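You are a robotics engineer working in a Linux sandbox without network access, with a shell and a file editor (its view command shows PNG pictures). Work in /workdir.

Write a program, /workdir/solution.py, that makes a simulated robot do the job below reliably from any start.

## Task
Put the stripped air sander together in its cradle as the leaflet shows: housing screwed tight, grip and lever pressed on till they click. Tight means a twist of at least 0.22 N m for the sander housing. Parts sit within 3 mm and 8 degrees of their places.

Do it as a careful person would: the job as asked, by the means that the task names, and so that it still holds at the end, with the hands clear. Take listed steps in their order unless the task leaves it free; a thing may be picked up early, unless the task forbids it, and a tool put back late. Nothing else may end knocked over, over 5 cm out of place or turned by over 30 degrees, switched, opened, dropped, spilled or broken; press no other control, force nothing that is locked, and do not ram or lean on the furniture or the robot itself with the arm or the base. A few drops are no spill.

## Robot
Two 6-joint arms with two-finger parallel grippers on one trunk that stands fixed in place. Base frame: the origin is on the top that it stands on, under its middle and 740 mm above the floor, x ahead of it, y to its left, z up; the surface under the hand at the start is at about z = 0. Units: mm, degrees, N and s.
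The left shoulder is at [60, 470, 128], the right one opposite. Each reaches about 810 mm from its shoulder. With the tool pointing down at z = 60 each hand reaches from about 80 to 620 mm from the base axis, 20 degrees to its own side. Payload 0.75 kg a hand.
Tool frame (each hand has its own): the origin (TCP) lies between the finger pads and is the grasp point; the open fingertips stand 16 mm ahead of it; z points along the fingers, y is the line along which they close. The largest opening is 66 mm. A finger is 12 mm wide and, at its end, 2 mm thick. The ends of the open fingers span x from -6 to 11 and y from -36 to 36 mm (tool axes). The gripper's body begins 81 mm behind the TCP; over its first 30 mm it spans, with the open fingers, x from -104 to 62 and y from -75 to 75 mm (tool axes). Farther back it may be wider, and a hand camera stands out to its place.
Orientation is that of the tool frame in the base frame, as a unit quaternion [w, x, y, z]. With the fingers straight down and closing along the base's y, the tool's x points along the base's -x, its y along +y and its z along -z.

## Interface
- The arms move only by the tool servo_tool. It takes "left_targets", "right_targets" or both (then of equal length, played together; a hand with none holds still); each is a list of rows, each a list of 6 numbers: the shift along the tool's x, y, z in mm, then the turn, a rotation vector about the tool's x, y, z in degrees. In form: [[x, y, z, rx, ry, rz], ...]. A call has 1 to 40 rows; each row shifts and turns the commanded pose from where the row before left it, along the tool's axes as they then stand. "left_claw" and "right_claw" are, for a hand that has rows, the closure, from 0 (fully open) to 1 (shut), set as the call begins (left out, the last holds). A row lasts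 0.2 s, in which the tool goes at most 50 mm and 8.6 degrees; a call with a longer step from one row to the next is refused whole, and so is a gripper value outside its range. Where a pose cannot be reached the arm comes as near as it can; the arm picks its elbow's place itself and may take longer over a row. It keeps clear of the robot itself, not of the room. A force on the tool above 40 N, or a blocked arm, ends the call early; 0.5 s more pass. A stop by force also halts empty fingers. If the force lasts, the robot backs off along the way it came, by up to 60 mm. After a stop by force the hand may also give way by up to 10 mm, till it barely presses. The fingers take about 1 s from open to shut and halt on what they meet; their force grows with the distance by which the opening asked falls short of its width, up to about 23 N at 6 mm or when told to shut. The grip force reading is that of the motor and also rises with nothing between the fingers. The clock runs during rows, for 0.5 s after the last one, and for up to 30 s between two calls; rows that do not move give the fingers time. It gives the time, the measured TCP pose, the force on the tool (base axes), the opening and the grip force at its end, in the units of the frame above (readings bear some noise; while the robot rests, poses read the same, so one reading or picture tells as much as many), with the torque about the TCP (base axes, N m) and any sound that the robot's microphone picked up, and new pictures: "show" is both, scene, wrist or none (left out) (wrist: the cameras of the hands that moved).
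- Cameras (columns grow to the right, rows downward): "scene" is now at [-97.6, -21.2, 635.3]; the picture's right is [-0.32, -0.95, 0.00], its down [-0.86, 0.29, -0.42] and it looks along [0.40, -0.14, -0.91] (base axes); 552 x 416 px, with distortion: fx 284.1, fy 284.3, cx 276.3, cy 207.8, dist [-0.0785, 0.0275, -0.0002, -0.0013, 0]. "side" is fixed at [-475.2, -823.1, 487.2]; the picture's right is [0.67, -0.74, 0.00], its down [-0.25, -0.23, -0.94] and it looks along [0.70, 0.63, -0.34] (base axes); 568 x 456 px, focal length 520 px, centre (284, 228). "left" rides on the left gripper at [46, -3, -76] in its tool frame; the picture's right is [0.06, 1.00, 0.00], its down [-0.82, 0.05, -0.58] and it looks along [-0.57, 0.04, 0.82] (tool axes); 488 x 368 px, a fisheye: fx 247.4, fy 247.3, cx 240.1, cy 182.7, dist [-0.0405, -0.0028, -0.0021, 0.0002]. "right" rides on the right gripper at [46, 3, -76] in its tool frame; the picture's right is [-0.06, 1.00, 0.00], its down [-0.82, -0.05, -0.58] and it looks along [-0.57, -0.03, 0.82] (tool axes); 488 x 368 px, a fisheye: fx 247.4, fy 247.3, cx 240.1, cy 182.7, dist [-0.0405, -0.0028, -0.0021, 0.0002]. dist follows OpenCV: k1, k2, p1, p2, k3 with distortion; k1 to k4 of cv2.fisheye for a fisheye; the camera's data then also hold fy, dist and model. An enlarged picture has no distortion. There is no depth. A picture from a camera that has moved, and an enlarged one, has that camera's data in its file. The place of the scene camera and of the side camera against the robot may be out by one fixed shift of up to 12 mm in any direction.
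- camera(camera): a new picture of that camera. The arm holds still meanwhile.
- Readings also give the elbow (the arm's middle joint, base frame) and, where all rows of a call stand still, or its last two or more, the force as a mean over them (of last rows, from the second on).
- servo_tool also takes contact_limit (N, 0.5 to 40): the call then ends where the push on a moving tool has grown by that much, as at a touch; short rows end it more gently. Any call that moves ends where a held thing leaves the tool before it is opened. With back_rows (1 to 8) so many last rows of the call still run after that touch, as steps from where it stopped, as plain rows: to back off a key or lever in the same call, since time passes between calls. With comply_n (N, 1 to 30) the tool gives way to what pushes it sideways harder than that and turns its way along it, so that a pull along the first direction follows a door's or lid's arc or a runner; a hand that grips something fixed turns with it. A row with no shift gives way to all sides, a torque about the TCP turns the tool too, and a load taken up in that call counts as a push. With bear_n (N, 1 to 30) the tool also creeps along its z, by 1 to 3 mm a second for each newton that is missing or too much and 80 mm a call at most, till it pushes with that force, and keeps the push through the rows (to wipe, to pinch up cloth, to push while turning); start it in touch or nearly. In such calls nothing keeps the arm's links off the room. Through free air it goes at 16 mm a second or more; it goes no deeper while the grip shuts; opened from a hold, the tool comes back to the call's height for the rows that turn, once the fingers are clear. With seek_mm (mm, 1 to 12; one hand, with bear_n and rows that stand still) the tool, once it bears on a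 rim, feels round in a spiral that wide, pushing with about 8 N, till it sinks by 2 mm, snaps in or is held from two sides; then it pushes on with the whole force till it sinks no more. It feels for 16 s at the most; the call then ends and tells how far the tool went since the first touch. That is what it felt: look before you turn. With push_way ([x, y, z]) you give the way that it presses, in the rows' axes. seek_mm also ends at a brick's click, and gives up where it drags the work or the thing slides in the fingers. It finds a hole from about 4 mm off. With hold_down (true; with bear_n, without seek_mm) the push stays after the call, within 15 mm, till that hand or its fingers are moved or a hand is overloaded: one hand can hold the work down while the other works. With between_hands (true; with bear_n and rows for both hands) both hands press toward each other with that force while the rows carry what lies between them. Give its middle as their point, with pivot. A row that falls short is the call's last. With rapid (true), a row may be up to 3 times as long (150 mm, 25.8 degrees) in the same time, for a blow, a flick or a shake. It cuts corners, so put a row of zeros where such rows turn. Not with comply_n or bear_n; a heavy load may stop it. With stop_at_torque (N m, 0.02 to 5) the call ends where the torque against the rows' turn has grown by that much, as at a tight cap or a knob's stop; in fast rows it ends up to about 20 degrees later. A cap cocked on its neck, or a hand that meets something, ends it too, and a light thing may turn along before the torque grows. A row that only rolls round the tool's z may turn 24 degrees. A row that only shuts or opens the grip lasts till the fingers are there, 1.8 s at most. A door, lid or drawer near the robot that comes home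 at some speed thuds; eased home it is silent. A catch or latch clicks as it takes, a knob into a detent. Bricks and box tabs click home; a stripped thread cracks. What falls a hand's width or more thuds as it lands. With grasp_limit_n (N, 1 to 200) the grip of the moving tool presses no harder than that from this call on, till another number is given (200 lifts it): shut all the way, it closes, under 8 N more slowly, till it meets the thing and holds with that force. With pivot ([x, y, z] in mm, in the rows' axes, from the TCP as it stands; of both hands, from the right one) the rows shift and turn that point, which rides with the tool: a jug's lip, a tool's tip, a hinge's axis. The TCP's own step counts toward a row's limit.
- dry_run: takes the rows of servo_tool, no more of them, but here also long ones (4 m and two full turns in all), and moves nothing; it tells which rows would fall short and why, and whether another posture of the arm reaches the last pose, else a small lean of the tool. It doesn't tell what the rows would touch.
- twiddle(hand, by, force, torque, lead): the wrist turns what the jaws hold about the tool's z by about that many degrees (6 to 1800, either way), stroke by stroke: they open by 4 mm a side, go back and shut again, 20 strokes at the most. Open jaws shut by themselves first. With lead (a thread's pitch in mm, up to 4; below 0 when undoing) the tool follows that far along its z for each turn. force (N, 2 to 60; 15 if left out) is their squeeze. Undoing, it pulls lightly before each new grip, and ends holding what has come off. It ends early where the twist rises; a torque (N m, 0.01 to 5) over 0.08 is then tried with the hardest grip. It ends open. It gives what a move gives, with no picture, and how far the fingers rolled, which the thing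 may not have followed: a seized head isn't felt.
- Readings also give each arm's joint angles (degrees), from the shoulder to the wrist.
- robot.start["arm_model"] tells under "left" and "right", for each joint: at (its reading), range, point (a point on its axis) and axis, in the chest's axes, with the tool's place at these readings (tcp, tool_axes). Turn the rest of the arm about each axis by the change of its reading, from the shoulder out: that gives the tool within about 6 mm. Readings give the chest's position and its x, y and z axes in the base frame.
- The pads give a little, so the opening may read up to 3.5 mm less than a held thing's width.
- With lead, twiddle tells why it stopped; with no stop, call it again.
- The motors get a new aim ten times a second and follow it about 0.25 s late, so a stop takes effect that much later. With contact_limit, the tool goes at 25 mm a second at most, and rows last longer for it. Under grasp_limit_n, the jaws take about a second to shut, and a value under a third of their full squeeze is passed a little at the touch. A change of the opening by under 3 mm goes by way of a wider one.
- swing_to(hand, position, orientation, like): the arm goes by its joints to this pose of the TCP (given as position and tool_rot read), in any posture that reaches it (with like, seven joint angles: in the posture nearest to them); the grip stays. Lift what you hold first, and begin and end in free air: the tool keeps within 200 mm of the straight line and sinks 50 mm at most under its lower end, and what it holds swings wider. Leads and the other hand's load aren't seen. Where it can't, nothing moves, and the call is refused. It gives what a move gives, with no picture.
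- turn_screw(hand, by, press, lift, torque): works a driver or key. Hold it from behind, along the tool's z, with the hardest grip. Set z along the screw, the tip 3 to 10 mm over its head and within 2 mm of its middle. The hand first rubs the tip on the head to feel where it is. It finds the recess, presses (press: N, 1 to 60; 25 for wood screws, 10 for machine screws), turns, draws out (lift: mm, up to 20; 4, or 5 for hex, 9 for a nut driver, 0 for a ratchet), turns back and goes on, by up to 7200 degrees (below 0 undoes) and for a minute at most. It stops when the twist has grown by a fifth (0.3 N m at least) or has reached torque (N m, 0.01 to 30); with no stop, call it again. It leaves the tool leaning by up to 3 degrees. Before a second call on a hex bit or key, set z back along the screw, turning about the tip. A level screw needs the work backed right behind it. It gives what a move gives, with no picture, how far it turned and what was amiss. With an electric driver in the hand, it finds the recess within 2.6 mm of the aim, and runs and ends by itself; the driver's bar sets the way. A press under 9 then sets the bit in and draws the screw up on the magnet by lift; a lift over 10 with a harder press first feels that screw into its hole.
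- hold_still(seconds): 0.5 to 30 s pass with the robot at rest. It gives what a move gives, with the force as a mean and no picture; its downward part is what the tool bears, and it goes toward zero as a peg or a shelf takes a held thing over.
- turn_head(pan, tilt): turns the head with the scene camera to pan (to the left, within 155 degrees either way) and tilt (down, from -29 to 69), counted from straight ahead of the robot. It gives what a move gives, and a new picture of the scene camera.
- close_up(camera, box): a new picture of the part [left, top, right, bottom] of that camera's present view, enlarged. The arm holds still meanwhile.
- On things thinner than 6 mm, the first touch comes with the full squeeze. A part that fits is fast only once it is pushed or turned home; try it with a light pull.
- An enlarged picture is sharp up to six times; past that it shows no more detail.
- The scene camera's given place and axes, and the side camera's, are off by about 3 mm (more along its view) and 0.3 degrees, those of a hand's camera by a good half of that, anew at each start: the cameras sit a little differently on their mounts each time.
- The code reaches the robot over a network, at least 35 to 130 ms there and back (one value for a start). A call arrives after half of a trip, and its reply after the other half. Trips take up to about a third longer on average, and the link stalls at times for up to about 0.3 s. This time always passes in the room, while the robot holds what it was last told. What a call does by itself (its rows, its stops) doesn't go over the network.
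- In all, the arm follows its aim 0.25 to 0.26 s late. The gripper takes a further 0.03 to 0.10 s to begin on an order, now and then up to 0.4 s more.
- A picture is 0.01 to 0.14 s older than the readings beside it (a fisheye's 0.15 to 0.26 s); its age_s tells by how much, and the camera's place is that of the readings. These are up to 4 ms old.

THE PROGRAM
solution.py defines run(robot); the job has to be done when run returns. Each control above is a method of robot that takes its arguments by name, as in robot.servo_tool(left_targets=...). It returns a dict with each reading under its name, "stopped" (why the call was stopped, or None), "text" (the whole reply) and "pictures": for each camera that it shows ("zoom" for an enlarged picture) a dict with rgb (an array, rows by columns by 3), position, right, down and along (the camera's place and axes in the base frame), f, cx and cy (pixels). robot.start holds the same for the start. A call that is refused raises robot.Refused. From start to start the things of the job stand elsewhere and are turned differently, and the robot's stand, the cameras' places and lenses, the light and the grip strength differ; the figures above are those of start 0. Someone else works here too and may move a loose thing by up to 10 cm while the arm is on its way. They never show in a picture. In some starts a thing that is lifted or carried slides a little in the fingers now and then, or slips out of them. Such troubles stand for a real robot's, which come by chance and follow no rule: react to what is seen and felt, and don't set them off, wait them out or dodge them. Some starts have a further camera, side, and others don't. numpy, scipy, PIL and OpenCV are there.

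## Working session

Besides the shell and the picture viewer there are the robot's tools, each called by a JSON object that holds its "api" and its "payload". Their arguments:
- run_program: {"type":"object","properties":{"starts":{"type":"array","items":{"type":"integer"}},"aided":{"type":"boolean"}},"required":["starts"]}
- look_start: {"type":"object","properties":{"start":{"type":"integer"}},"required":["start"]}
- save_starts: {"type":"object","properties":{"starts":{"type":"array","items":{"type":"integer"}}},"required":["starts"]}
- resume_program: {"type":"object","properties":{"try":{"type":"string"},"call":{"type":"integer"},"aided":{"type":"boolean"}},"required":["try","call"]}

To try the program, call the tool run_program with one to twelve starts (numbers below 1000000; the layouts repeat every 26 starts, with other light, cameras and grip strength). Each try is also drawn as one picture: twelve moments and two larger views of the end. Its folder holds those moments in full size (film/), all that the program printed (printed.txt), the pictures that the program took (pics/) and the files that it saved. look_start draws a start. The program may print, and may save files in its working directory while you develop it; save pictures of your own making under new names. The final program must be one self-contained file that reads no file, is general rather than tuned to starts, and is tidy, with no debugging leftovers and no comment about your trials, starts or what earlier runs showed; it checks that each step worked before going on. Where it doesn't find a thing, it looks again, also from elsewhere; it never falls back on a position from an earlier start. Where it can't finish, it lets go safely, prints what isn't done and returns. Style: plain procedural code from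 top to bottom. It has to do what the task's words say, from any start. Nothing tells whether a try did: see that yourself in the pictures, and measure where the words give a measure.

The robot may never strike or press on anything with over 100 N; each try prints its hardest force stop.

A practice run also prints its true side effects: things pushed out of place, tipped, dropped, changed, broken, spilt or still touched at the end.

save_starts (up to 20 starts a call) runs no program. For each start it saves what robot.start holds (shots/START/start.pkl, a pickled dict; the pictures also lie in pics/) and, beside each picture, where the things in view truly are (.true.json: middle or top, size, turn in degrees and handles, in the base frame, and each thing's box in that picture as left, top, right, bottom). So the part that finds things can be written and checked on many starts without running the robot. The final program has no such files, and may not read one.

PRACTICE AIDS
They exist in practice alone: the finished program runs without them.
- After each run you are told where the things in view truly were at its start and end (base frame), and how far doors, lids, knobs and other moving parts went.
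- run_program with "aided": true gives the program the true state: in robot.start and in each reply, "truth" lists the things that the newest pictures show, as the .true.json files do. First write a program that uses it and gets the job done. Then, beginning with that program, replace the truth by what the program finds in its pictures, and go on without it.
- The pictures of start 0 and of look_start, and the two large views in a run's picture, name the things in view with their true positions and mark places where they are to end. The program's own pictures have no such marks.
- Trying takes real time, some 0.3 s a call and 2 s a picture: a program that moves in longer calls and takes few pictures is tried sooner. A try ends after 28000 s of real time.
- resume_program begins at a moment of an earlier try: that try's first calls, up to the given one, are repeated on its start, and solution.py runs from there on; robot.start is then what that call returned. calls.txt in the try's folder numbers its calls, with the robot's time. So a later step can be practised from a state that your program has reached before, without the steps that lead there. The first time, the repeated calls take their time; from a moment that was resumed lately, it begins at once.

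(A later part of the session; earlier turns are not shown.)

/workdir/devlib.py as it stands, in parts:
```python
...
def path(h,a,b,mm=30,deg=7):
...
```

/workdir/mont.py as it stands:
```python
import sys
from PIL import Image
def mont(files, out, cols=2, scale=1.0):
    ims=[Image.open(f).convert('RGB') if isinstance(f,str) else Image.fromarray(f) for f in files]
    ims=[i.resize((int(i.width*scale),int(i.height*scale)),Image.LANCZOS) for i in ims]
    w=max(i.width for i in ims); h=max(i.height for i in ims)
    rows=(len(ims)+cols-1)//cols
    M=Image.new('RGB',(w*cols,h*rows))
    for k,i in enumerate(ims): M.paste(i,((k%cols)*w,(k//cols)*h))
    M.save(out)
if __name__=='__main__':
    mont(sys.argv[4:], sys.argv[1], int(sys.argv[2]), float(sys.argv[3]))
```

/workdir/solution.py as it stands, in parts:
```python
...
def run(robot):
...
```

{"api": "run_program", "payload": {"starts": [204,205,206,207,208,209,210,211,212,213,214,215]}}

```text
start 204: the program ran to its end; ended at 881 s after 640 calls; force stops 0; side effects: none; picture: runs/059_start204/film.png
truly, at the start (base frame, mm): ball bearing middle [148.0, 124.0, 22.0], turned -114.0 degrees; ball bearing middle [180.0, 197.0, 22.0], turned -114.0 degrees; bronze end plate middle [213.0, 271.0, 23.0], turned -84.0 degrees; motor cylinder middle [254.0, 165.0, 29.0], turned -89.0 degrees; slotted rotor middle [221.0, 92.0, 29.0], turned -104.0 degrees; bronze end plate middle [286.0, 238.0, 23.0], turned -154.0 degrees; sander housing middle [307.0, -292.0, 32.0], turned -71.0 degrees; palm grip middle [386.0, -497.0, 24.0], turned -77.0 degrees; paddle lever middle [319.0, -511.0, 36.0], turned -77.0 degrees; lever rest middle [356.0, -504.0, 28.0], turned -77.0 degrees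; leaflet middle [615.0, -480.0, 133.0], turned -92.0 degrees; sander foot middle [270.0, -88.0, 47.0], turned -90.0 degrees; motor parts board middle [217.0, 181.0, 9.0], turned -114.0 degrees
truly, at the end (base frame, mm): ball bearing middle [269.0, -101.0, 88.0], turned -108.0 degrees; ball bearing middle [269.0, -101.0, 48.0], turned -118.0 degrees; bronze end plate middle [269.0, -101.0, 53.0], turned -91.0 degrees; motor cylinder middle [269.0, -101.0, 68.0], turned -91.0 degrees; slotted rotor middle [269.0, -101.0, 68.0], turned -95.0 degrees; bronze end plate middle [269.0, -101.0, 84.0], turned -91.0 degrees; sander housing middle [268.0, -129.0, 72.0], turned -93.0 degrees; palm grip middle [269.0, -101.0, 108.0], turned -59.0 degrees; paddle lever middle [268.0, -121.0, 100.0], turned -93.0 degrees; lever rest middle [354.0, -504.0, 28.0], turned -77.0 degrees; leaflet middle [615.0, -480.0, 133.0], turned -92.0 degrees; motor parts board middle [217.0, 181.0, 9.0], turned -114.0 degrees
The sander is assembled.

start 205: the program ran to its end; ended at 966 s after 699 calls; force stops 0; side effects: none; picture: runs/059_start205/film.png
truly, at the start (base frame, mm): ball bearing middle [256.0, 109.0, 22.0], turned -81.0 degrees; ball bearing middle [244.0, 188.0, 22.0], turned -81.0 degrees; bronze end plate middle [231.0, 268.0, 23.0], turned -51.0 degrees; motor cylinder middle [323.0, 201.0, 29.0], turned -56.0 degrees; slotted rotor middle [335.0, 122.0, 29.0], turned -71.0 degrees; bronze end plate middle [310.0, 280.0, 23.0], turned -121.0 degrees; rotor vane middle [111.0, -97.0, 21.0], turned -89.0 degrees; rotor vane middle [112.0, -129.0, 21.0], turned -89.0 degrees; rotor vane middle [112.0, -161.0, 21.0], turned -89.0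 degrees; rotor vane middle [113.0, -193.0, 21.0], turned -89.0 degrees; rotor vane middle [113.0, -225.0, 21.0], turned -89.0 degrees; sander housing middle [318.0, -202.0, 32.0], turned -108.0 degrees; palm grip middle [270.0, -460.0, 24.0], turned -96.0 degrees; paddle lever middle [202.0, -452.0, 36.0], turned -96.0 degrees; sander foot middle [270.0, -38.0, 47.0], turned -90.0 degrees; motor parts board middle [283.0, 195.0, 9.0], turned -81.0 degrees
truly, at the end (base frame, mm): ball bearing middle [270.0, -51.0, 88.0], turned -89.0 degrees; ball bearing middle [269.0, -51.0, 48.0], turned -95.0 degrees; bronze end plate middle [269.0, -51.0, 53.0], turned -91.0 degrees; motor cylinder middle [268.0, -51.0, 68.0], turned -86.0 degrees; slotted rotor middle [270.0, -51.0, 68.0], turned -95.0 degrees; bronze end plate middle [270.0, -51.0, 84.0], turned -92.0 degrees; sander housing middle [270.0, -79.0, 72.0], turned -90.0 degrees; palm grip middle [269.0, -51.0, 108.0], turned 3.0 degrees; paddle lever middle [270.0, -71.0, 100.0], turned -89.0 degrees; lever rest middle [274.0, -461.0, 28.0], turned -96.0 degrees; leaflet middle [581.0, -454.0, 133.0], turned -91.0 degrees; motor parts board middle [283.0, 195.0, 9.0], turned -81.0 degrees
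The sander is assembled.

start 206: the program ran to its end; ended at 885 s after 640 calls; force stops 0; side effects: none; picture: runs/059_start206/film.png
truly, at the start (base frame, mm): ball bearing middle [97.0, 167.0, 22.0], turned -115.0 degrees; ball bearing middle [131.0, 239.0, 22.0], turned -115.0 degrees; bronze end plate middle [165.0, 312.0, 23.0], turned -85.0 degrees; motor cylinder middle [203.0, 205.0, 29.0], turned -90.0 degrees; slotted rotor middle [169.0, 133.0, 29.0], turned -105.0 degrees; bronze end plate middle [237.0, 277.0, 23.0], turned -155.0 degrees; rotor vane middle [264.0, -218.0, 21.0], turned -111.0 degrees; rotor vane middle [253.0, -248.0, 21.0], turned -111.0 degrees; rotor vane middle [241.0, -278.0, 21.0], turned -111.0 degrees; rotor vane middle [230.0, -308.0, 21.0], turned -111.0 degrees; rotor vane middle [218.0, -337.0, 21.0], turned -111.0 degrees; sander housing middle [378.0, -270.0, 32.0], turned -78.0 degrees; palm grip middle [415.0, -431.0, 24.0], turned -61.0 degrees; paddle lever middle [355.0, -463.0, 36.0], turned -61.0 degrees; vane holder middle [241.0, -278.0, 9.0], turned -111.0 degrees; lever rest middle [388.0, -445.0, 28.0], turned -61.0 degrees
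truly, at the end (base frame, mm): ball bearing middle [269.0, -51.0, 88.0], turned -100.0 degrees; ball bearing middle [269.0, -51.0, 48.0], turned -112.0 degrees; bronze end plate middle [269.0, -51.0, 53.0], turned -90.0 degrees; motor cylinder middle [268.0, -51.0, 68.0], turned -88.0 degrees; slotted rotor middle [269.0, -51.0, 68.0], turned -91.0 degrees; bronze end plate middle [269.0, -51.0, 84.0], turned -90.0 degrees; sander housing middle [270.0, -79.0, 72.0], turned -89.0 degrees; palm grip middle [269.0, -51.0, 108.0], turned -56.0 degrees; paddle lever middle [269.0, -71.0, 100.0], turned -89.0 degrees; lever rest middle [386.0, -445.0, 28.0], turned -61.0 degrees; vane holder middle [241.0, -281.0, 9.0], turned -111.0 degrees; leaflet middle [597.0, -403.0, 133.0], turned -92.0 degrees; motor parts board middle [167.0, 222.0, 9.0], turned -115.0 degrees
The sander is assembled.

start 207: the program ran to its end; ended at 942 s after 652 calls; force stops 0; side effects: none; picture: runs/059_start207/film.png
truly, at the start (base frame, mm): ball bearing middle [283.0, 147.0, 22.0], turned -63.0 degrees; ball bearing middle [247.0, 219.0, 22.0], turned -63.0 degrees; bronze end plate middle [211.0, 290.0, 23.0], turned -33.0 degrees; motor cylinder middle [318.0, 255.0, 29.0], turned -38.0 degrees; slotted rotor middle [354.0, 183.0, 29.0], turned -53.0 degrees; bronze end plate middle [282.0, 326.0, 23.0], turned -103.0 degrees; rotor vane middle [132.0, -102.0, 21.0], turned -102.0 degrees; rotor vane middle [125.0, -134.0, 21.0], turned -102.0 degrees; rotor vane middle [119.0, -165.0, 21.0], turned -102.0 degrees; rotor vane middle [112.0, -196.0, 21.0], turned -102.0 degrees; rotor vane middle [106.0, -228.0, 21.0], turned -102.0 degrees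; sander housing middle [307.0, -213.0, 32.0], turned -95.0 degrees; palm grip middle [323.0, -464.0, 24.0], turned -107.0 degrees; paddle lever middle [258.0, -443.0, 36.0], turned -107.0 degrees; sander foot middle [270.0, -37.0, 47.0], turned -90.0 degrees; motor parts board middle [282.0, 237.0, 9.0], turned -63.0 degrees
truly, at the end (base frame, mm): ball bearing middle [269.0, -51.0, 88.0], turned -76.0 degrees; ball bearing middle [269.0, -51.0, 48.0], turned -79.0 degrees; bronze end plate middle [269.0, -51.0, 53.0], turned -91.0 degrees; motor cylinder middle [269.0, -51.0, 68.0], turned -91.0 degrees; slotted rotor middle [270.0, -51.0, 68.0], turned -92.0 degrees; bronze end plate middle [269.0, -51.0, 84.0], turned -90.0 degrees; rotor vane middle [258.0, -47.0, 68.0], turned -17.0 degrees; rotor vane middle [270.0, -38.0, 68.0], turned -89.0 degrees; sander housing middle [269.0, -79.0, 72.0], turned -91.0 degrees; palm grip middle [269.0, -51.0, 108.0], turned 1.0 degrees; paddle lever middle [269.0, -71.0, 100.0], turned -90.0 degrees; lever rest middle [293.0, -455.0, 28.0], turned -108.0 degrees; leaflet middle [525.0, -449.0, 133.0], turned -83.0 degrees; motor parts board middle [282.0, 237.0, 9.0], turned -63.0 degrees
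The sander is assembled.

start 208: the program ran to its end; ended at 971 s after 667 calls; force stops 0; side effects: none; picture: runs/059_start208/film.png
truly, at the start (base frame, mm): ball bearing middle [185.0, 88.0, 22.0], turned -105.0 degrees; ball bearing middle [206.0, 165.0, 22.0], turned -105.0 degrees; bronze end plate middle [226.0, 242.0, 23.0], turned -75.0 degrees; motor cylinder middle [283.0, 145.0, 29.0], turned -80.0 degrees; slotted rotor middle [262.0, 67.0, 29.0], turned -95.0 degrees; bronze end plate middle [303.0, 222.0, 23.0], turned -145.0 degrees; rotor vane middle [94.0, -171.0, 21.0], turned -122.0 degrees; rotor vane middle [77.0, -198.0, 21.0], turned -122.0 degrees; sander housing middle [336.0, -309.0, 32.0], turned -68.0 degrees; palm grip middle [340.0, -458.0, 24.0], turned -84.0 degrees; paddle lever middle [272.0, -464.0, 36.0], turned -84.0 degrees; lever rest middle [310.0, -461.0, 28.0], turned -84.0 degrees; leaflet middle [550.0, -410.0, 133.0], turned -100.0 degrees; sander foot middle [220.0, -88.0, 47.0], turned -90.0 degrees; vane holder middle [60.0, -225.0, 9.0], turned -122.0 degrees; motor parts board middle [244.0, 155.0, 9.0], turned -105.0 degrees
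truly, at the end (base frame, mm): ball bearing middle [219.0, -101.0, 88.0], turned -106.0 degrees; ball bearing middle [219.0, -101.0, 48.0], turned -116.0 degrees; bronze end plate middle [219.0, -101.0, 53.0], turned -91.0 degrees; motor cylinder middle [219.0, -101.0, 68.0], turned -90.0 degrees; slotted rotor middle [219.0, -101.0, 68.0], turned -92.0 degrees; bronze end plate middle [219.0, -101.0, 84.0], turned -91.0 degrees; sander housing middle [218.0, -129.0, 72.0], turned -93.0 degrees; palm grip middle [219.0, -101.0, 108.0], turned -53.0 degrees; paddle lever middle [218.0, -121.0, 100.0], turned -93.0 degrees; lever rest middle [309.0, -461.0, 28.0], turned -84.0 degrees; leaflet middle [550.0, -410.0, 133.0], turned -100.0 degrees; motor parts board middle [244.0, 155.0, 9.0], turned -105.0 degrees
The sander is assembled.

start 209: the program ran to its end; ended at 963 s after 685 calls; force stops 0; side effects: none; picture: runs/059_start209/film.png
truly, at the start (base frame, mm): ball bearing middle [279.0, 74.0, 22.0], turned -77.0 degrees; ball bearing middle [262.0, 152.0, 22.0], turned -77.0 degrees; bronze end plate middle [244.0, 230.0, 23.0], turned -47.0 degrees; motor cylinder middle [340.0, 170.0, 29.0], turned -52.0 degrees; slotted rotor middle [357.0, 92.0, 29.0], turned -67.0 degrees; bronze end plate middle [322.0, 248.0, 23.0], turned -117.0 degrees; rotor vane middle [89.0, -231.0, 21.0], turned -86.0 degrees; rotor vane middle [91.0, -263.0, 21.0], turned -86.0 degrees; rotor vane middle [93.0, -295.0, 21.0], turned -86.0 degrees; rotor vane middle [96.0, -327.0, 21.0], turned -86.0 degrees; rotor vane middle [98.0, -359.0, 21.0], turned -86.0 degrees; sander housing middle [358.0, -322.0, 32.0], turned -59.0 degrees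; palm grip middle [304.0, -483.0, 24.0], turned -88.0 degrees; paddle lever middle [236.0, -484.0, 36.0], turned -88.0 degrees; lever rest middle [274.0, -484.0, 28.0], turned -88.0 degrees; motor parts board middle [301.0, 161.0, 9.0], turned -77.0 degrees
truly, at the end (base frame, mm): ball bearing middle [269.0, -101.0, 48.0], turned -87.0 degrees; ball bearing middle [269.0, -101.0, 88.0], turned -90.0 degrees; bronze end plate middle [270.0, -101.0, 53.0], turned -91.0 degrees; motor cylinder middle [269.0, -101.0, 68.0], turned -89.0 degrees; slotted rotor middle [269.0, -101.0, 68.0], turned -87.0 degrees; bronze end plate middle [269.0, -101.0, 84.0], turned -90.0 degrees; sander housing middle [270.0, -129.0, 72.0], turned -90.0 degrees; palm grip middle [270.0, -101.0, 108.0], turned -60.0 degrees; paddle lever middle [269.0, -121.0, 100.0], turned -89.0 degrees; lever rest middle [272.0, -484.0, 28.0], turned -89.0 degrees; leaflet middle [593.0, -390.0, 133.0], turned -104.0 degrees; motor parts board middle [301.0, 161.0, 9.0], turned -77.0 degrees; vane holder middle [88.0, -265.0, 9.0], turned -86.0 degrees
The sander is assembled.

start 210: the program ran to its end; ended at 871 s after 628 calls; force stops 0; side effects: none; picture: runs/059_start210/film.png
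truly, at the start (base frame, mm): ball bearing middle [243.0, 101.0, 22.0], turned -101.0 degrees; ball bearing middle [258.0, 180.0, 22.0], turned -101.0 degrees; bronze end plate middle [273.0, 258.0, 23.0], turned -71.0 degrees; motor cylinder middle [337.0, 165.0, 29.0], turned -76.0 degrees; slotted rotor middle [322.0, 86.0, 29.0], turned -91.0 degrees; bronze end plate middle [352.0, 243.0, 23.0], turned -141.0 degrees; rotor vane middle [210.0, -234.0, 21.0], turned -99.0 degrees; rotor vane middle [205.0, -266.0, 21.0], turned -99.0 degrees; rotor vane middle [201.0, -298.0, 21.0], turned -99.0 degrees; rotor vane middle [196.0, -329.0, 21.0], turned -99.0 degrees; rotor vane middle [191.0, -361.0, 21.0], turned -99.0 degrees; sander housing middle [397.0, -249.0, 32.0], turned -112.0 degrees; palm grip middle [404.0, -448.0, 24.0], turned -78.0 degrees; paddle lever middle [338.0, -461.0, 36.0], turned -78.0 degrees; lever rest middle [375.0, -454.0, 28.0], turned -78.0 degrees; leaflet middle [583.0, -495.0, 133.0], turned -83.0 degrees
truly, at the end (base frame, mm): ball bearing middle [269.0, -101.0, 88.0], turned -109.0 degrees; ball bearing middle [270.0, -101.0, 48.0], turned -116.0 degrees; bronze end plate middle [270.0, -101.0, 53.0], turned -91.0 degrees; motor cylinder middle [269.0, -101.0, 68.0], turned -89.0 degrees; slotted rotor middle [270.0, -101.0, 68.0], turned -93.0 degrees; bronze end plate middle [269.0, -101.0, 84.0], turned -89.0 degrees; sander housing middle [270.0, -129.0, 72.0], turned -88.0 degrees; palm grip middle [270.0, -101.0, 108.0], turned -58.0 degrees; paddle lever middle [270.0, -121.0, 100.0], turned -88.0 degrees; lever rest middle [374.0, -454.0, 28.0], turned -79.0 degrees; leaflet middle [583.0, -495.0, 133.0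], turned -83.0 degrees; vane holder middle [200.0, -300.0, 9.0], turned -99.0 degrees; motor parts board middle [297.0, 172.0, 9.0], turned -101.0 degrees
The sander is assembled.

start 211: the program ran to its end; ended at 916 s after 650 calls; force stops 0; side effects: none; picture: runs/059_start211/film.png
truly, at the start (base frame, mm): ball bearing middle [243.0, 112.0, 22.0], turned -96.0 degrees; ball bearing middle [252.0, 192.0, 22.0], turned -96.0 degrees; bronze end plate middle [260.0, 271.0, 23.0], turned -66.0 degrees; motor cylinder middle [331.0, 183.0, 29.0], turned -71.0 degrees; slotted rotor middle [323.0, 104.0, 29.0], turned -86.0 degrees; bronze end plate middle [340.0, 263.0, 23.0], turned -136.0 degrees; rotor vane middle [150.0, -73.0, 21.0], turned -119.0 degrees; rotor vane middle [134.0, -101.0, 21.0], turned -119.0 degrees; rotor vane middle [119.0, -129.0, 21.0], turned -119.0 degrees; rotor vane middle [103.0, -157.0, 21.0], turned -119.0 degrees; sander housing middle [329.0, -291.0, 32.0], turned -94.0 degrees; palm grip middle [303.0, -441.0, 24.0], turned -70.0 degrees; paddle lever middle [239.0, -464.0, 36.0], turned -70.0 degrees; sander foot middle [270.0, -38.0, 47.0], turned -90.0 degrees; motor parts board middle [292.0, 188.0, 9.0], turned -96.0 degrees; leaflet middle [539.0, -390.0, 133.0], turned -87.0 degrees
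truly, at the end (base frame, mm): ball bearing middle [269.0, -51.0, 88.0], turned -102.0 degrees; ball bearing middle [269.0, -51.0, 48.0], turned -110.0 degrees; bronze end plate middle [269.0, -51.0, 53.0], turned -91.0 degrees; motor cylinder middle [269.0, -51.0, 68.0], turned -90.0 degrees; slotted rotor middle [270.0, -51.0, 68.0], turned -92.0 degrees; bronze end plate middle [269.0, -51.0, 84.0], turned -90.0 degrees; sander housing middle [268.0, -79.0, 72.0], turned -93.0 degrees; palm grip middle [269.0, -51.0, 108.0], turned -57.0 degrees; paddle lever middle [268.0, -71.0, 100.0], turned -93.0 degrees; lever rest middle [273.0, -452.0, 28.0], turned -70.0 degrees; leaflet middle [539.0, -390.0, 133.0], turned -87.0 degrees; motor parts board middle [292.0, 188.0, 9.0], turned -96.0 degrees
The sander is assembled.

start 212: the program ran to its end; ended at 942 s after 670 calls; force stops 0; side effects: none; picture: runs/059_start212/film.png
truly, at the start (base frame, mm): ball bearing middle [284.0, 137.0, 22.0], turned -80.0 degrees; ball bearing middle [270.0, 216.0, 22.0], turned -80.0 degrees; bronze end plate middle [256.0, 295.0, 23.0], turned -50.0 degrees; motor cylinder middle [349.0, 230.0, 29.0], turned -55.0 degrees; slotted rotor middle [363.0, 151.0, 29.0], turned -70.0 degrees; bronze end plate middle [335.0, 309.0, 23.0], turned -120.0 degrees; rotor vane middle [178.0, -194.0, 21.0], turned -96.0 degrees; rotor vane middle [175.0, -226.0, 21.0], turned -96.0 degrees; rotor vane middle [171.0, -258.0, 21.0], turned -96.0 degrees; rotor vane middle [168.0, -290.0, 21.0], turned -96.0 degrees; rotor vane middle [165.0, -321.0, 21.0], turned -96.0 degrees; sander housing middle [313.0, -280.0, 32.0], turned -84.0 degrees;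 palm grip middle [280.0, -482.0, 24.0], turned -125.0 degrees; paddle lever middle [224.0, -443.0, 36.0], turned -125.0 degrees; leaflet middle [513.0, -427.0, 133.0], turned -98.0 degrees; lever rest middle [255.0, -465.0, 28.0], turned -125.0 degrees
truly, at the end (base frame, mm): ball bearing middle [269.0, -50.0, 88.0], turned -93.0 degrees; ball bearing middle [269.0, -50.0, 48.0], turned -99.0 degrees; bronze end plate middle [269.0, -50.0, 53.0], turned -91.0 degrees; motor cylinder middle [269.0, -50.0, 68.0], turned -91.0 degrees; slotted rotor middle [269.0, -51.0, 68.0], turned -92.0 degrees; bronze end plate middle [269.0, -50.0, 84.0], turned -89.0 degrees; rotor vane middle [262.0, -60.0, 68.0], turned -126.0 degrees; rotor vane middle [276.0, -60.0, 68.0], turned 123.0 degrees; rotor vane middle [257.0, -46.0, 68.0], turned -19.0 degrees; rotor vane middle [281.0, -47.0, 68.0], turned -163.0 degrees; rotor vane middle [270.0, -38.0, 68.0], turned -90.0 degrees; sander housing middle [271.0, -78.0, 72.0], turned -87.0 degrees; palm grip middle [269.0, -50.0, 108.0], turned 5.0 degrees; paddle lever middle [270.0, -70.0, 100.0], turned -87.0 degrees; lever rest middle [287.0, -467.0, 28.0], turned -126.0 degrees; leaflet middle [513.0, -427.0, 133.0], turned -98.0 degrees
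The sander is assembled.

start 213: the program ran to its end; ended at 927 s after 669 calls; force stops 0; side effects: none; picture: runs/059_start213/film.png
truly, at the start (base frame, mm): ball bearing middle [236.0, 114.0, 22.0], turned -110.0 degrees; ball bearing middle [264.0, 189.0, 22.0], turned -110.0 degrees; bronze end plate middle [292.0, 264.0, 23.0], turned -80.0 degrees; motor cylinder middle [339.0, 161.0, 29.0], turned -85.0 degrees; slotted rotor middle [311.0, 86.0, 29.0], turned -100.0 degrees; bronze end plate middle [367.0, 236.0, 23.0], turned -150.0 degrees; sander housing middle [361.0, -199.0, 32.0], turned -75.0 degrees; palm grip middle [296.0, -464.0, 24.0], turned -94.0 degrees; paddle lever middle [228.0, -459.0, 36.0], turned -94.0 degrees; lever rest middle [266.0, -462.0, 28.0], turned -94.0 degrees; vane holder middle [250.0, -279.0, 9.0], turned -110.0 degrees; leaflet middle [528.0, -494.0, 133.0], turned -89.0 degrees; sander foot middle [220.0, -87.0, 47.0], turned -90.0 degrees; motor parts board middle [301.0, 175.0, 9.0], turned -110.0 degrees
truly, at the end (base frame, mm): ball bearing middle [219.0, -100.0, 48.0], turned -121.0 degrees; ball bearing middle [219.0, -101.0, 88.0], turned -131.0 degrees; bronze end plate middle [219.0, -101.0, 53.0], turned -91.0 degrees; motor cylinder middle [220.0, -101.0, 68.0], turned -93.0 degrees; slotted rotor middle [219.0, -101.0, 68.0], turned -98.0 degrees; bronze end plate middle [219.0, -101.0, 84.0], turned -91.0 degrees; sander housing middle [219.0, -129.0, 72.0], turned -90.0 degrees; palm grip middle [219.0, -101.0, 108.0], turned 7.0 degrees; paddle lever middle [219.0, -121.0, 100.0], turned -90.0 degrees; lever rest middle [280.0, -466.0, 28.0], turned -95.0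 degrees; leaflet middle [528.0, -494.0, 133.0], turned -89.0 degrees; vane holder middle [250.0, -282.0, 9.0], turned -109.0 degrees; motor parts board middle [301.0, 175.0, 9.0], turned -110.0 degrees
The sander is assembled.

start 214: the program ran to its end; ended at 1021 s after 690 calls; force stops 0; side effects: none; picture: runs/059_start214/film.png
truly, at the start (base frame, mm): ball bearing middle [257.0, 164.0, 22.0], turned -91.0 degrees; ball bearing middle [259.0, 244.0, 22.0], turned -91.0 degrees; bronze end plate middle [261.0, 324.0, 23.0], turned -61.0 degrees; motor cylinder middle [339.0, 242.0, 29.0], turned -66.0 degrees; slotted rotor middle [337.0, 162.0, 29.0], turned -81.0 degrees; bronze end plate middle [341.0, 322.0, 23.0], turned -131.0 degrees; rotor vane middle [113.0, -161.0, 21.0], turned -91.0 degrees; rotor vane middle [112.0, -193.0, 21.0], turned -91.0 degrees; rotor vane middle [112.0, -225.0, 21.0], turned -91.0 degrees; rotor vane middle [111.0, -257.0, 21.0], turned -91.0 degrees; sander housing middle [324.0, -268.0, 32.0], turned -90.0 degrees; palm grip middle [324.0, -476.0, 24.0], turned -106.0 degrees; paddle lever middle [259.0, -457.0, 36.0], turned -106.0 degrees; sander foot middle [270.0, -38.0, 47.0], turned -90.0 degrees; lever rest middle [295.0, -468.0, 28.0], turned -106.0 degrees; leaflet middle [608.0, -449.0, 133.0], turned -104.0 degrees
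truly, at the end (base frame, mm): ball bearing middle [269.0, -51.0, 48.0], turned -103.0 degrees; ball bearing middle [269.0, -51.0, 88.0], turned -112.0 degrees; bronze end plate middle [269.0, -51.0, 53.0], turned -91.0 degrees; motor cylinder middle [269.0, -51.0, 68.0], turned -91.0 degrees; slotted rotor middle [269.0, -51.0, 68.0], turned -93.0 degrees; bronze end plate middle [269.0, -51.0, 84.0], turned -91.0 degrees; sander housing middle [268.0, -79.0, 72.0], turned -93.0 degrees; palm grip middle [269.0, -51.0, 108.0], turned 4.0 degrees; paddle lever middle [268.0, -71.0, 100.0], turned -93.0 degrees; lever rest middle [292.0, -469.0, 28.0], turned -108.0 degrees; motor parts board middle [299.0, 243.0, 9.0], turned -91.0 degrees; leaflet middle [608.0, -449.0, 133.0], turned -104.0 degrees; vane holder middle [112.0, -228.0, 9.0], turned -92.0 degrees
The sander is assembled.

start 215: the program ran to its end; ended at 896 s after 657 calls; force stops 0; side effects: none; picture: runs/059_start215/film.png
truly, at the start (base frame, mm): ball bearing middle [270.0, 148.0, 22.0], turned -91.0 degrees; ball bearing middle [271.0, 228.0, 22.0], turned -91.0 degrees; bronze end plate middle [273.0, 308.0, 23.0], turned -61.0 degrees; motor cylinder middle [351.0, 226.0, 29.0], turned -66.0 degrees; slotted rotor middle [350.0, 146.0, 29.0], turned -81.0 degrees; bronze end plate middle [353.0, 306.0, 23.0], turned -131.0 degrees; rotor vane middle [113.0, -122.0, 21.0], turned -67.0 degrees; rotor vane middle [126.0, -152.0, 21.0], turned -67.0 degrees; rotor vane middle [138.0, -181.0, 21.0], turned -67.0 degrees; rotor vane middle [150.0, -211.0, 21.0], turned -67.0 degrees; rotor vane middle [162.0, -241.0, 21.0], turned -67.0 degrees; sander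 housing middle [345.0, -280.0, 32.0], turned -73.0 degrees; palm grip middle [322.0, -436.0, 24.0], turned -65.0 degrees; paddle lever middle [260.0, -464.0, 36.0], turned -65.0 degrees; sander foot middle [270.0, -38.0, 47.0], turned -90.0 degrees; motor parts board middle [311.0, 227.0, 9.0], turned -91.0 degrees
truly, at the end (base frame, mm): ball bearing middle [269.0, -51.0, 48.0], turned -104.0 degrees; ball bearing middle [269.0, -51.0, 88.0], turned -111.0 degrees; bronze end plate middle [269.0, -51.0, 53.0], turned -91.0 degrees; motor cylinder middle [269.0, -51.0, 68.0], turned -91.0 degrees; slotted rotor middle [270.0, -51.0, 68.0], turned -93.0 degrees; bronze end plate middle [269.0, -51.0, 84.0], turned -91.0 degrees; rotor vane middle [262.0, -61.0, 68.0], turned -128.0 degrees; rotor vane middle [276.0, -61.0, 68.0], turned 125.0 degrees; rotor vane middle [258.0, -47.0, 68.0], turned -20.0 degrees; rotor vane middle [281.0, -48.0, 68.0], turned -168.0 degrees; rotor vane middle [270.0, -39.0, 68.0], turned -92.0 degrees; sander housing middle [269.0, -79.0, 72.0], turned -91.0 degrees; palm grip middle [269.0, -51.0, 108.0], turned -55.0 degrees; paddle lever middle [269.0, -71.0, 100.0], turned -91.0 degrees; lever rest middle [294.0, -449.0, 28.0], turned -65.0 degrees; motor parts board middle [311.0, 227.0, 9.0], turned -91.0 degrees
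The sander is assembled.
```

```bash
cd /workdir && cmp solution.py runs/059_start215/solution.py && cat runs/059_start*/printed.txt | sort | uniq -c; python3 - <<'EOF'
import glob,os,subprocess
files=[];ends=[]
for d in sorted(glob.glob('runs/059_start*')):
    P=sorted(glob.glob(d+'/pics/*.png'),key=lambda f:int(os.path.basename(f).split('_')[0]))
    P=[p for p in P if not os.path.basename(p).startswith('000')]
    hands=[(i,p.split('_')[-1][:-4]) for i,p in enumerate(P) if p.endswith(('left.png','right.png'))]
    sw=[hands[k+1][0] for k in range(len(hands)-1) if hands[k][1]=='right' and hands[k+1][1]=='left']
    files.append(P[sw[1]-1]); ends.append(sorted(glob.glob(d+'/film/*'))[-1])
print(files); print(sorted(glob.glob('runs/059_start215/film/*')))
subprocess.run(['python3','mont.py','tmp/v59.png','4','0.7',*files])
EOF
```

```text
     12 The sander is assembled.
['runs/059_start204/pics/416_zoom.png', 'runs/059_start205/pics/430_zoom.png', 'runs/059_start206/pics/414_zoom.png', 'runs/059_start207/pics/409_zoom.png', 'runs/059_start208/pics/414_zoom.png', 'runs/059_start209/pics/450_zoom.png', 'runs/059_start210/pics/409_zoom.png', 'runs/059_start211/pics/418_zoom.png', 'runs/059_start212/pics/412_zoom.png', 'runs/059_start213/pics/406_zoom.png', 'runs/059_start214/pics/429_zoom.png', 'runs/059_start215/pics/413_zoom.png']
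['runs/059_start215/film/00_0s.png', 'runs/059_start215/film/01_36s.png', 'runs/059_start215/film/02_71s.png', 'runs/059_start215/film/03_107s.png', 'runs/059_start215/film/04_151s.png', 'runs/059_start215/film/05_216s.png', 'runs/059_start215/film/06_298s.png', 'runs/059_start215/film/07_413s.png', 'runs/059_start215/film/08_549s.png', 'runs/059_start215/film/09_649s.png', 'runs/059_start215/film/10_770s.png', 'runs/059_start215/film/11_896s.png']
```

View /workdir/tmp/v59.png

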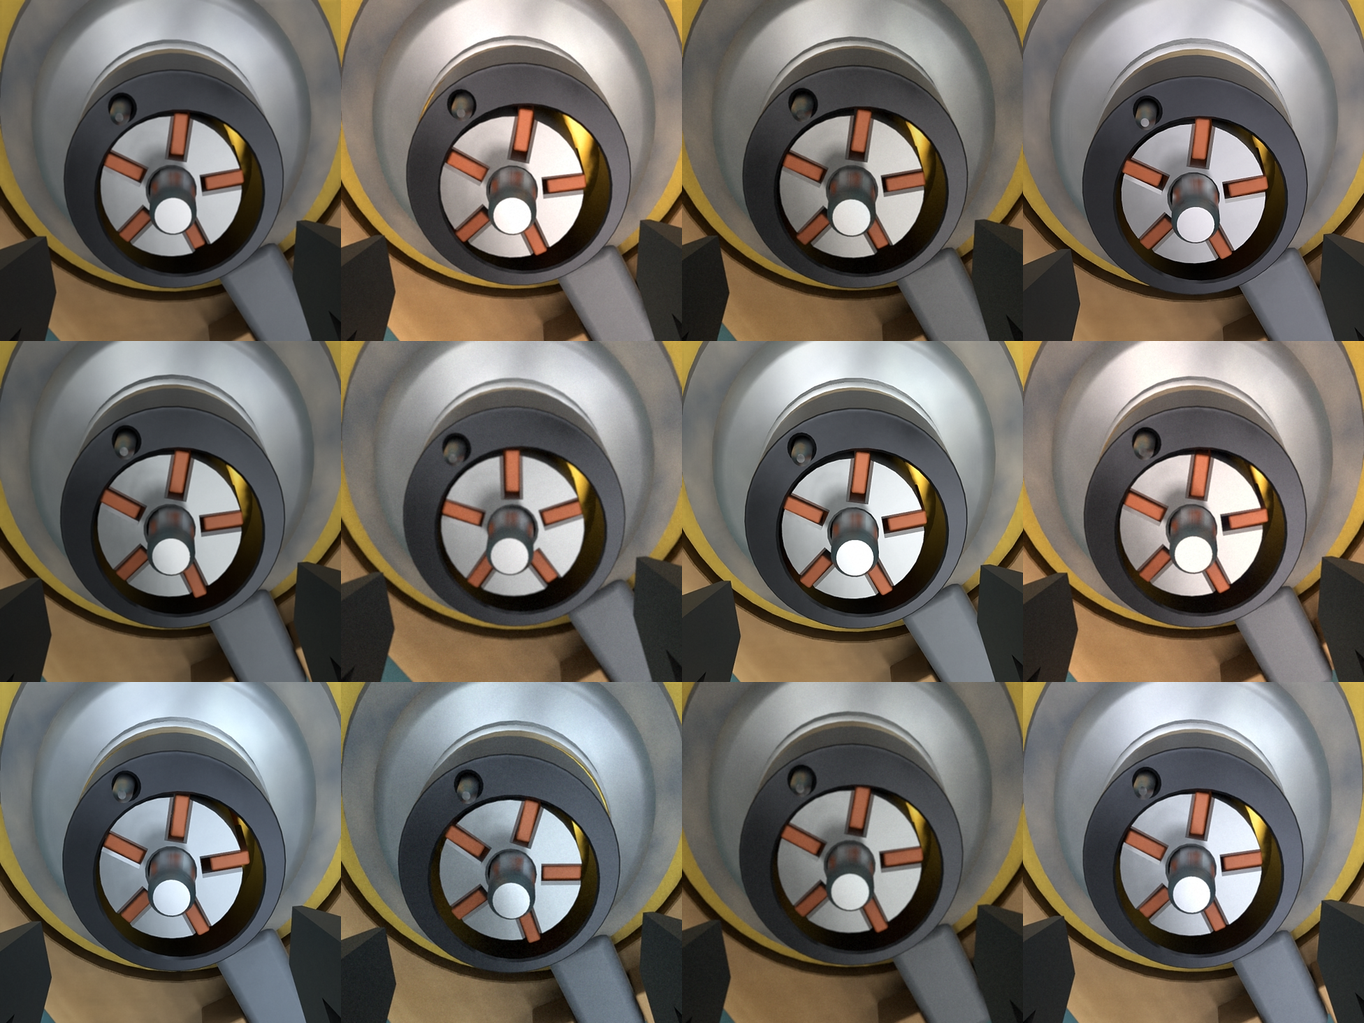

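View /workdir/runs/059_start213/film.png

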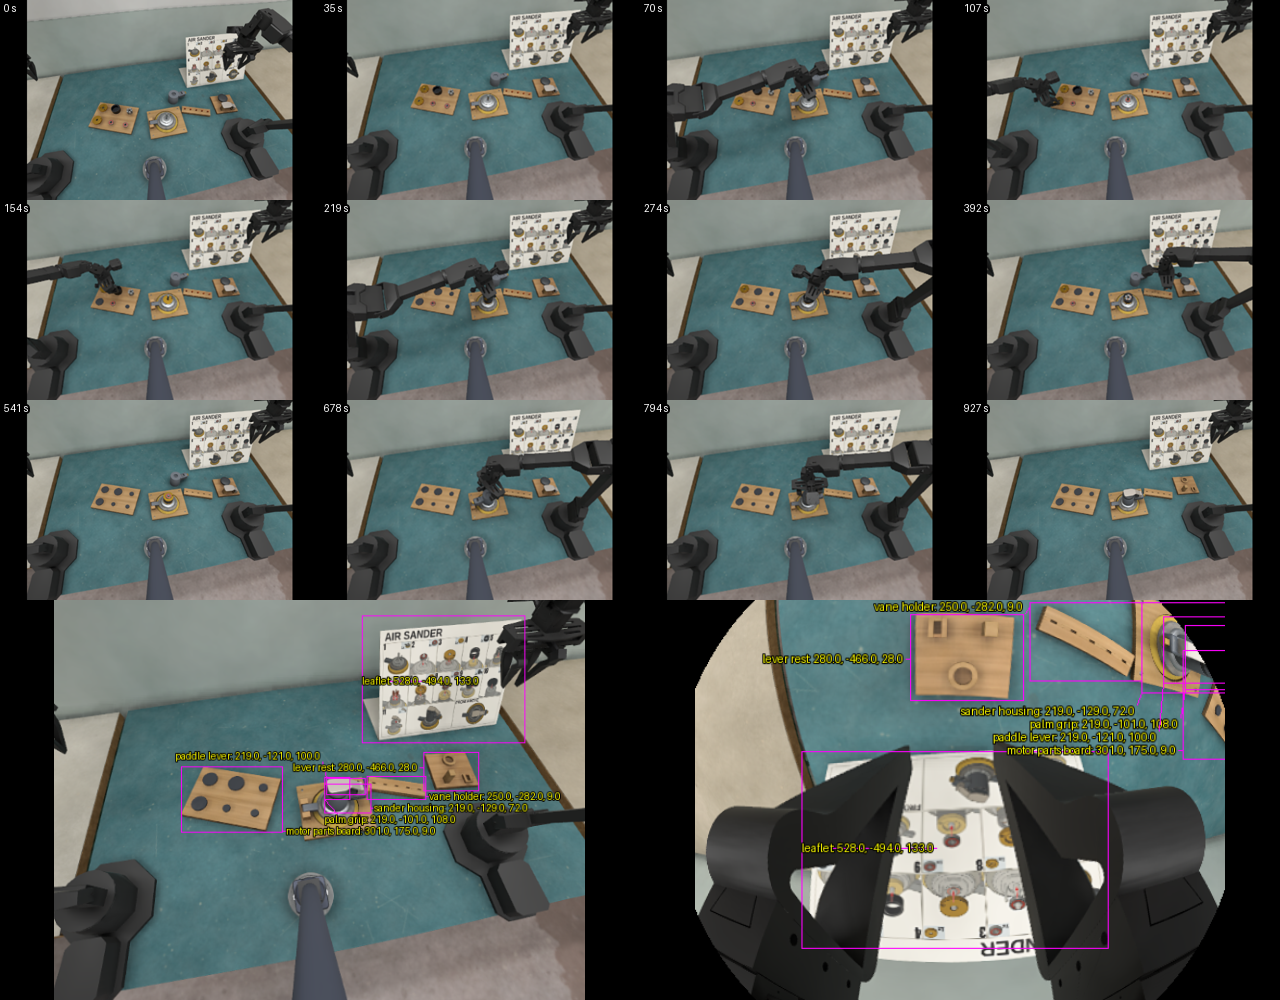

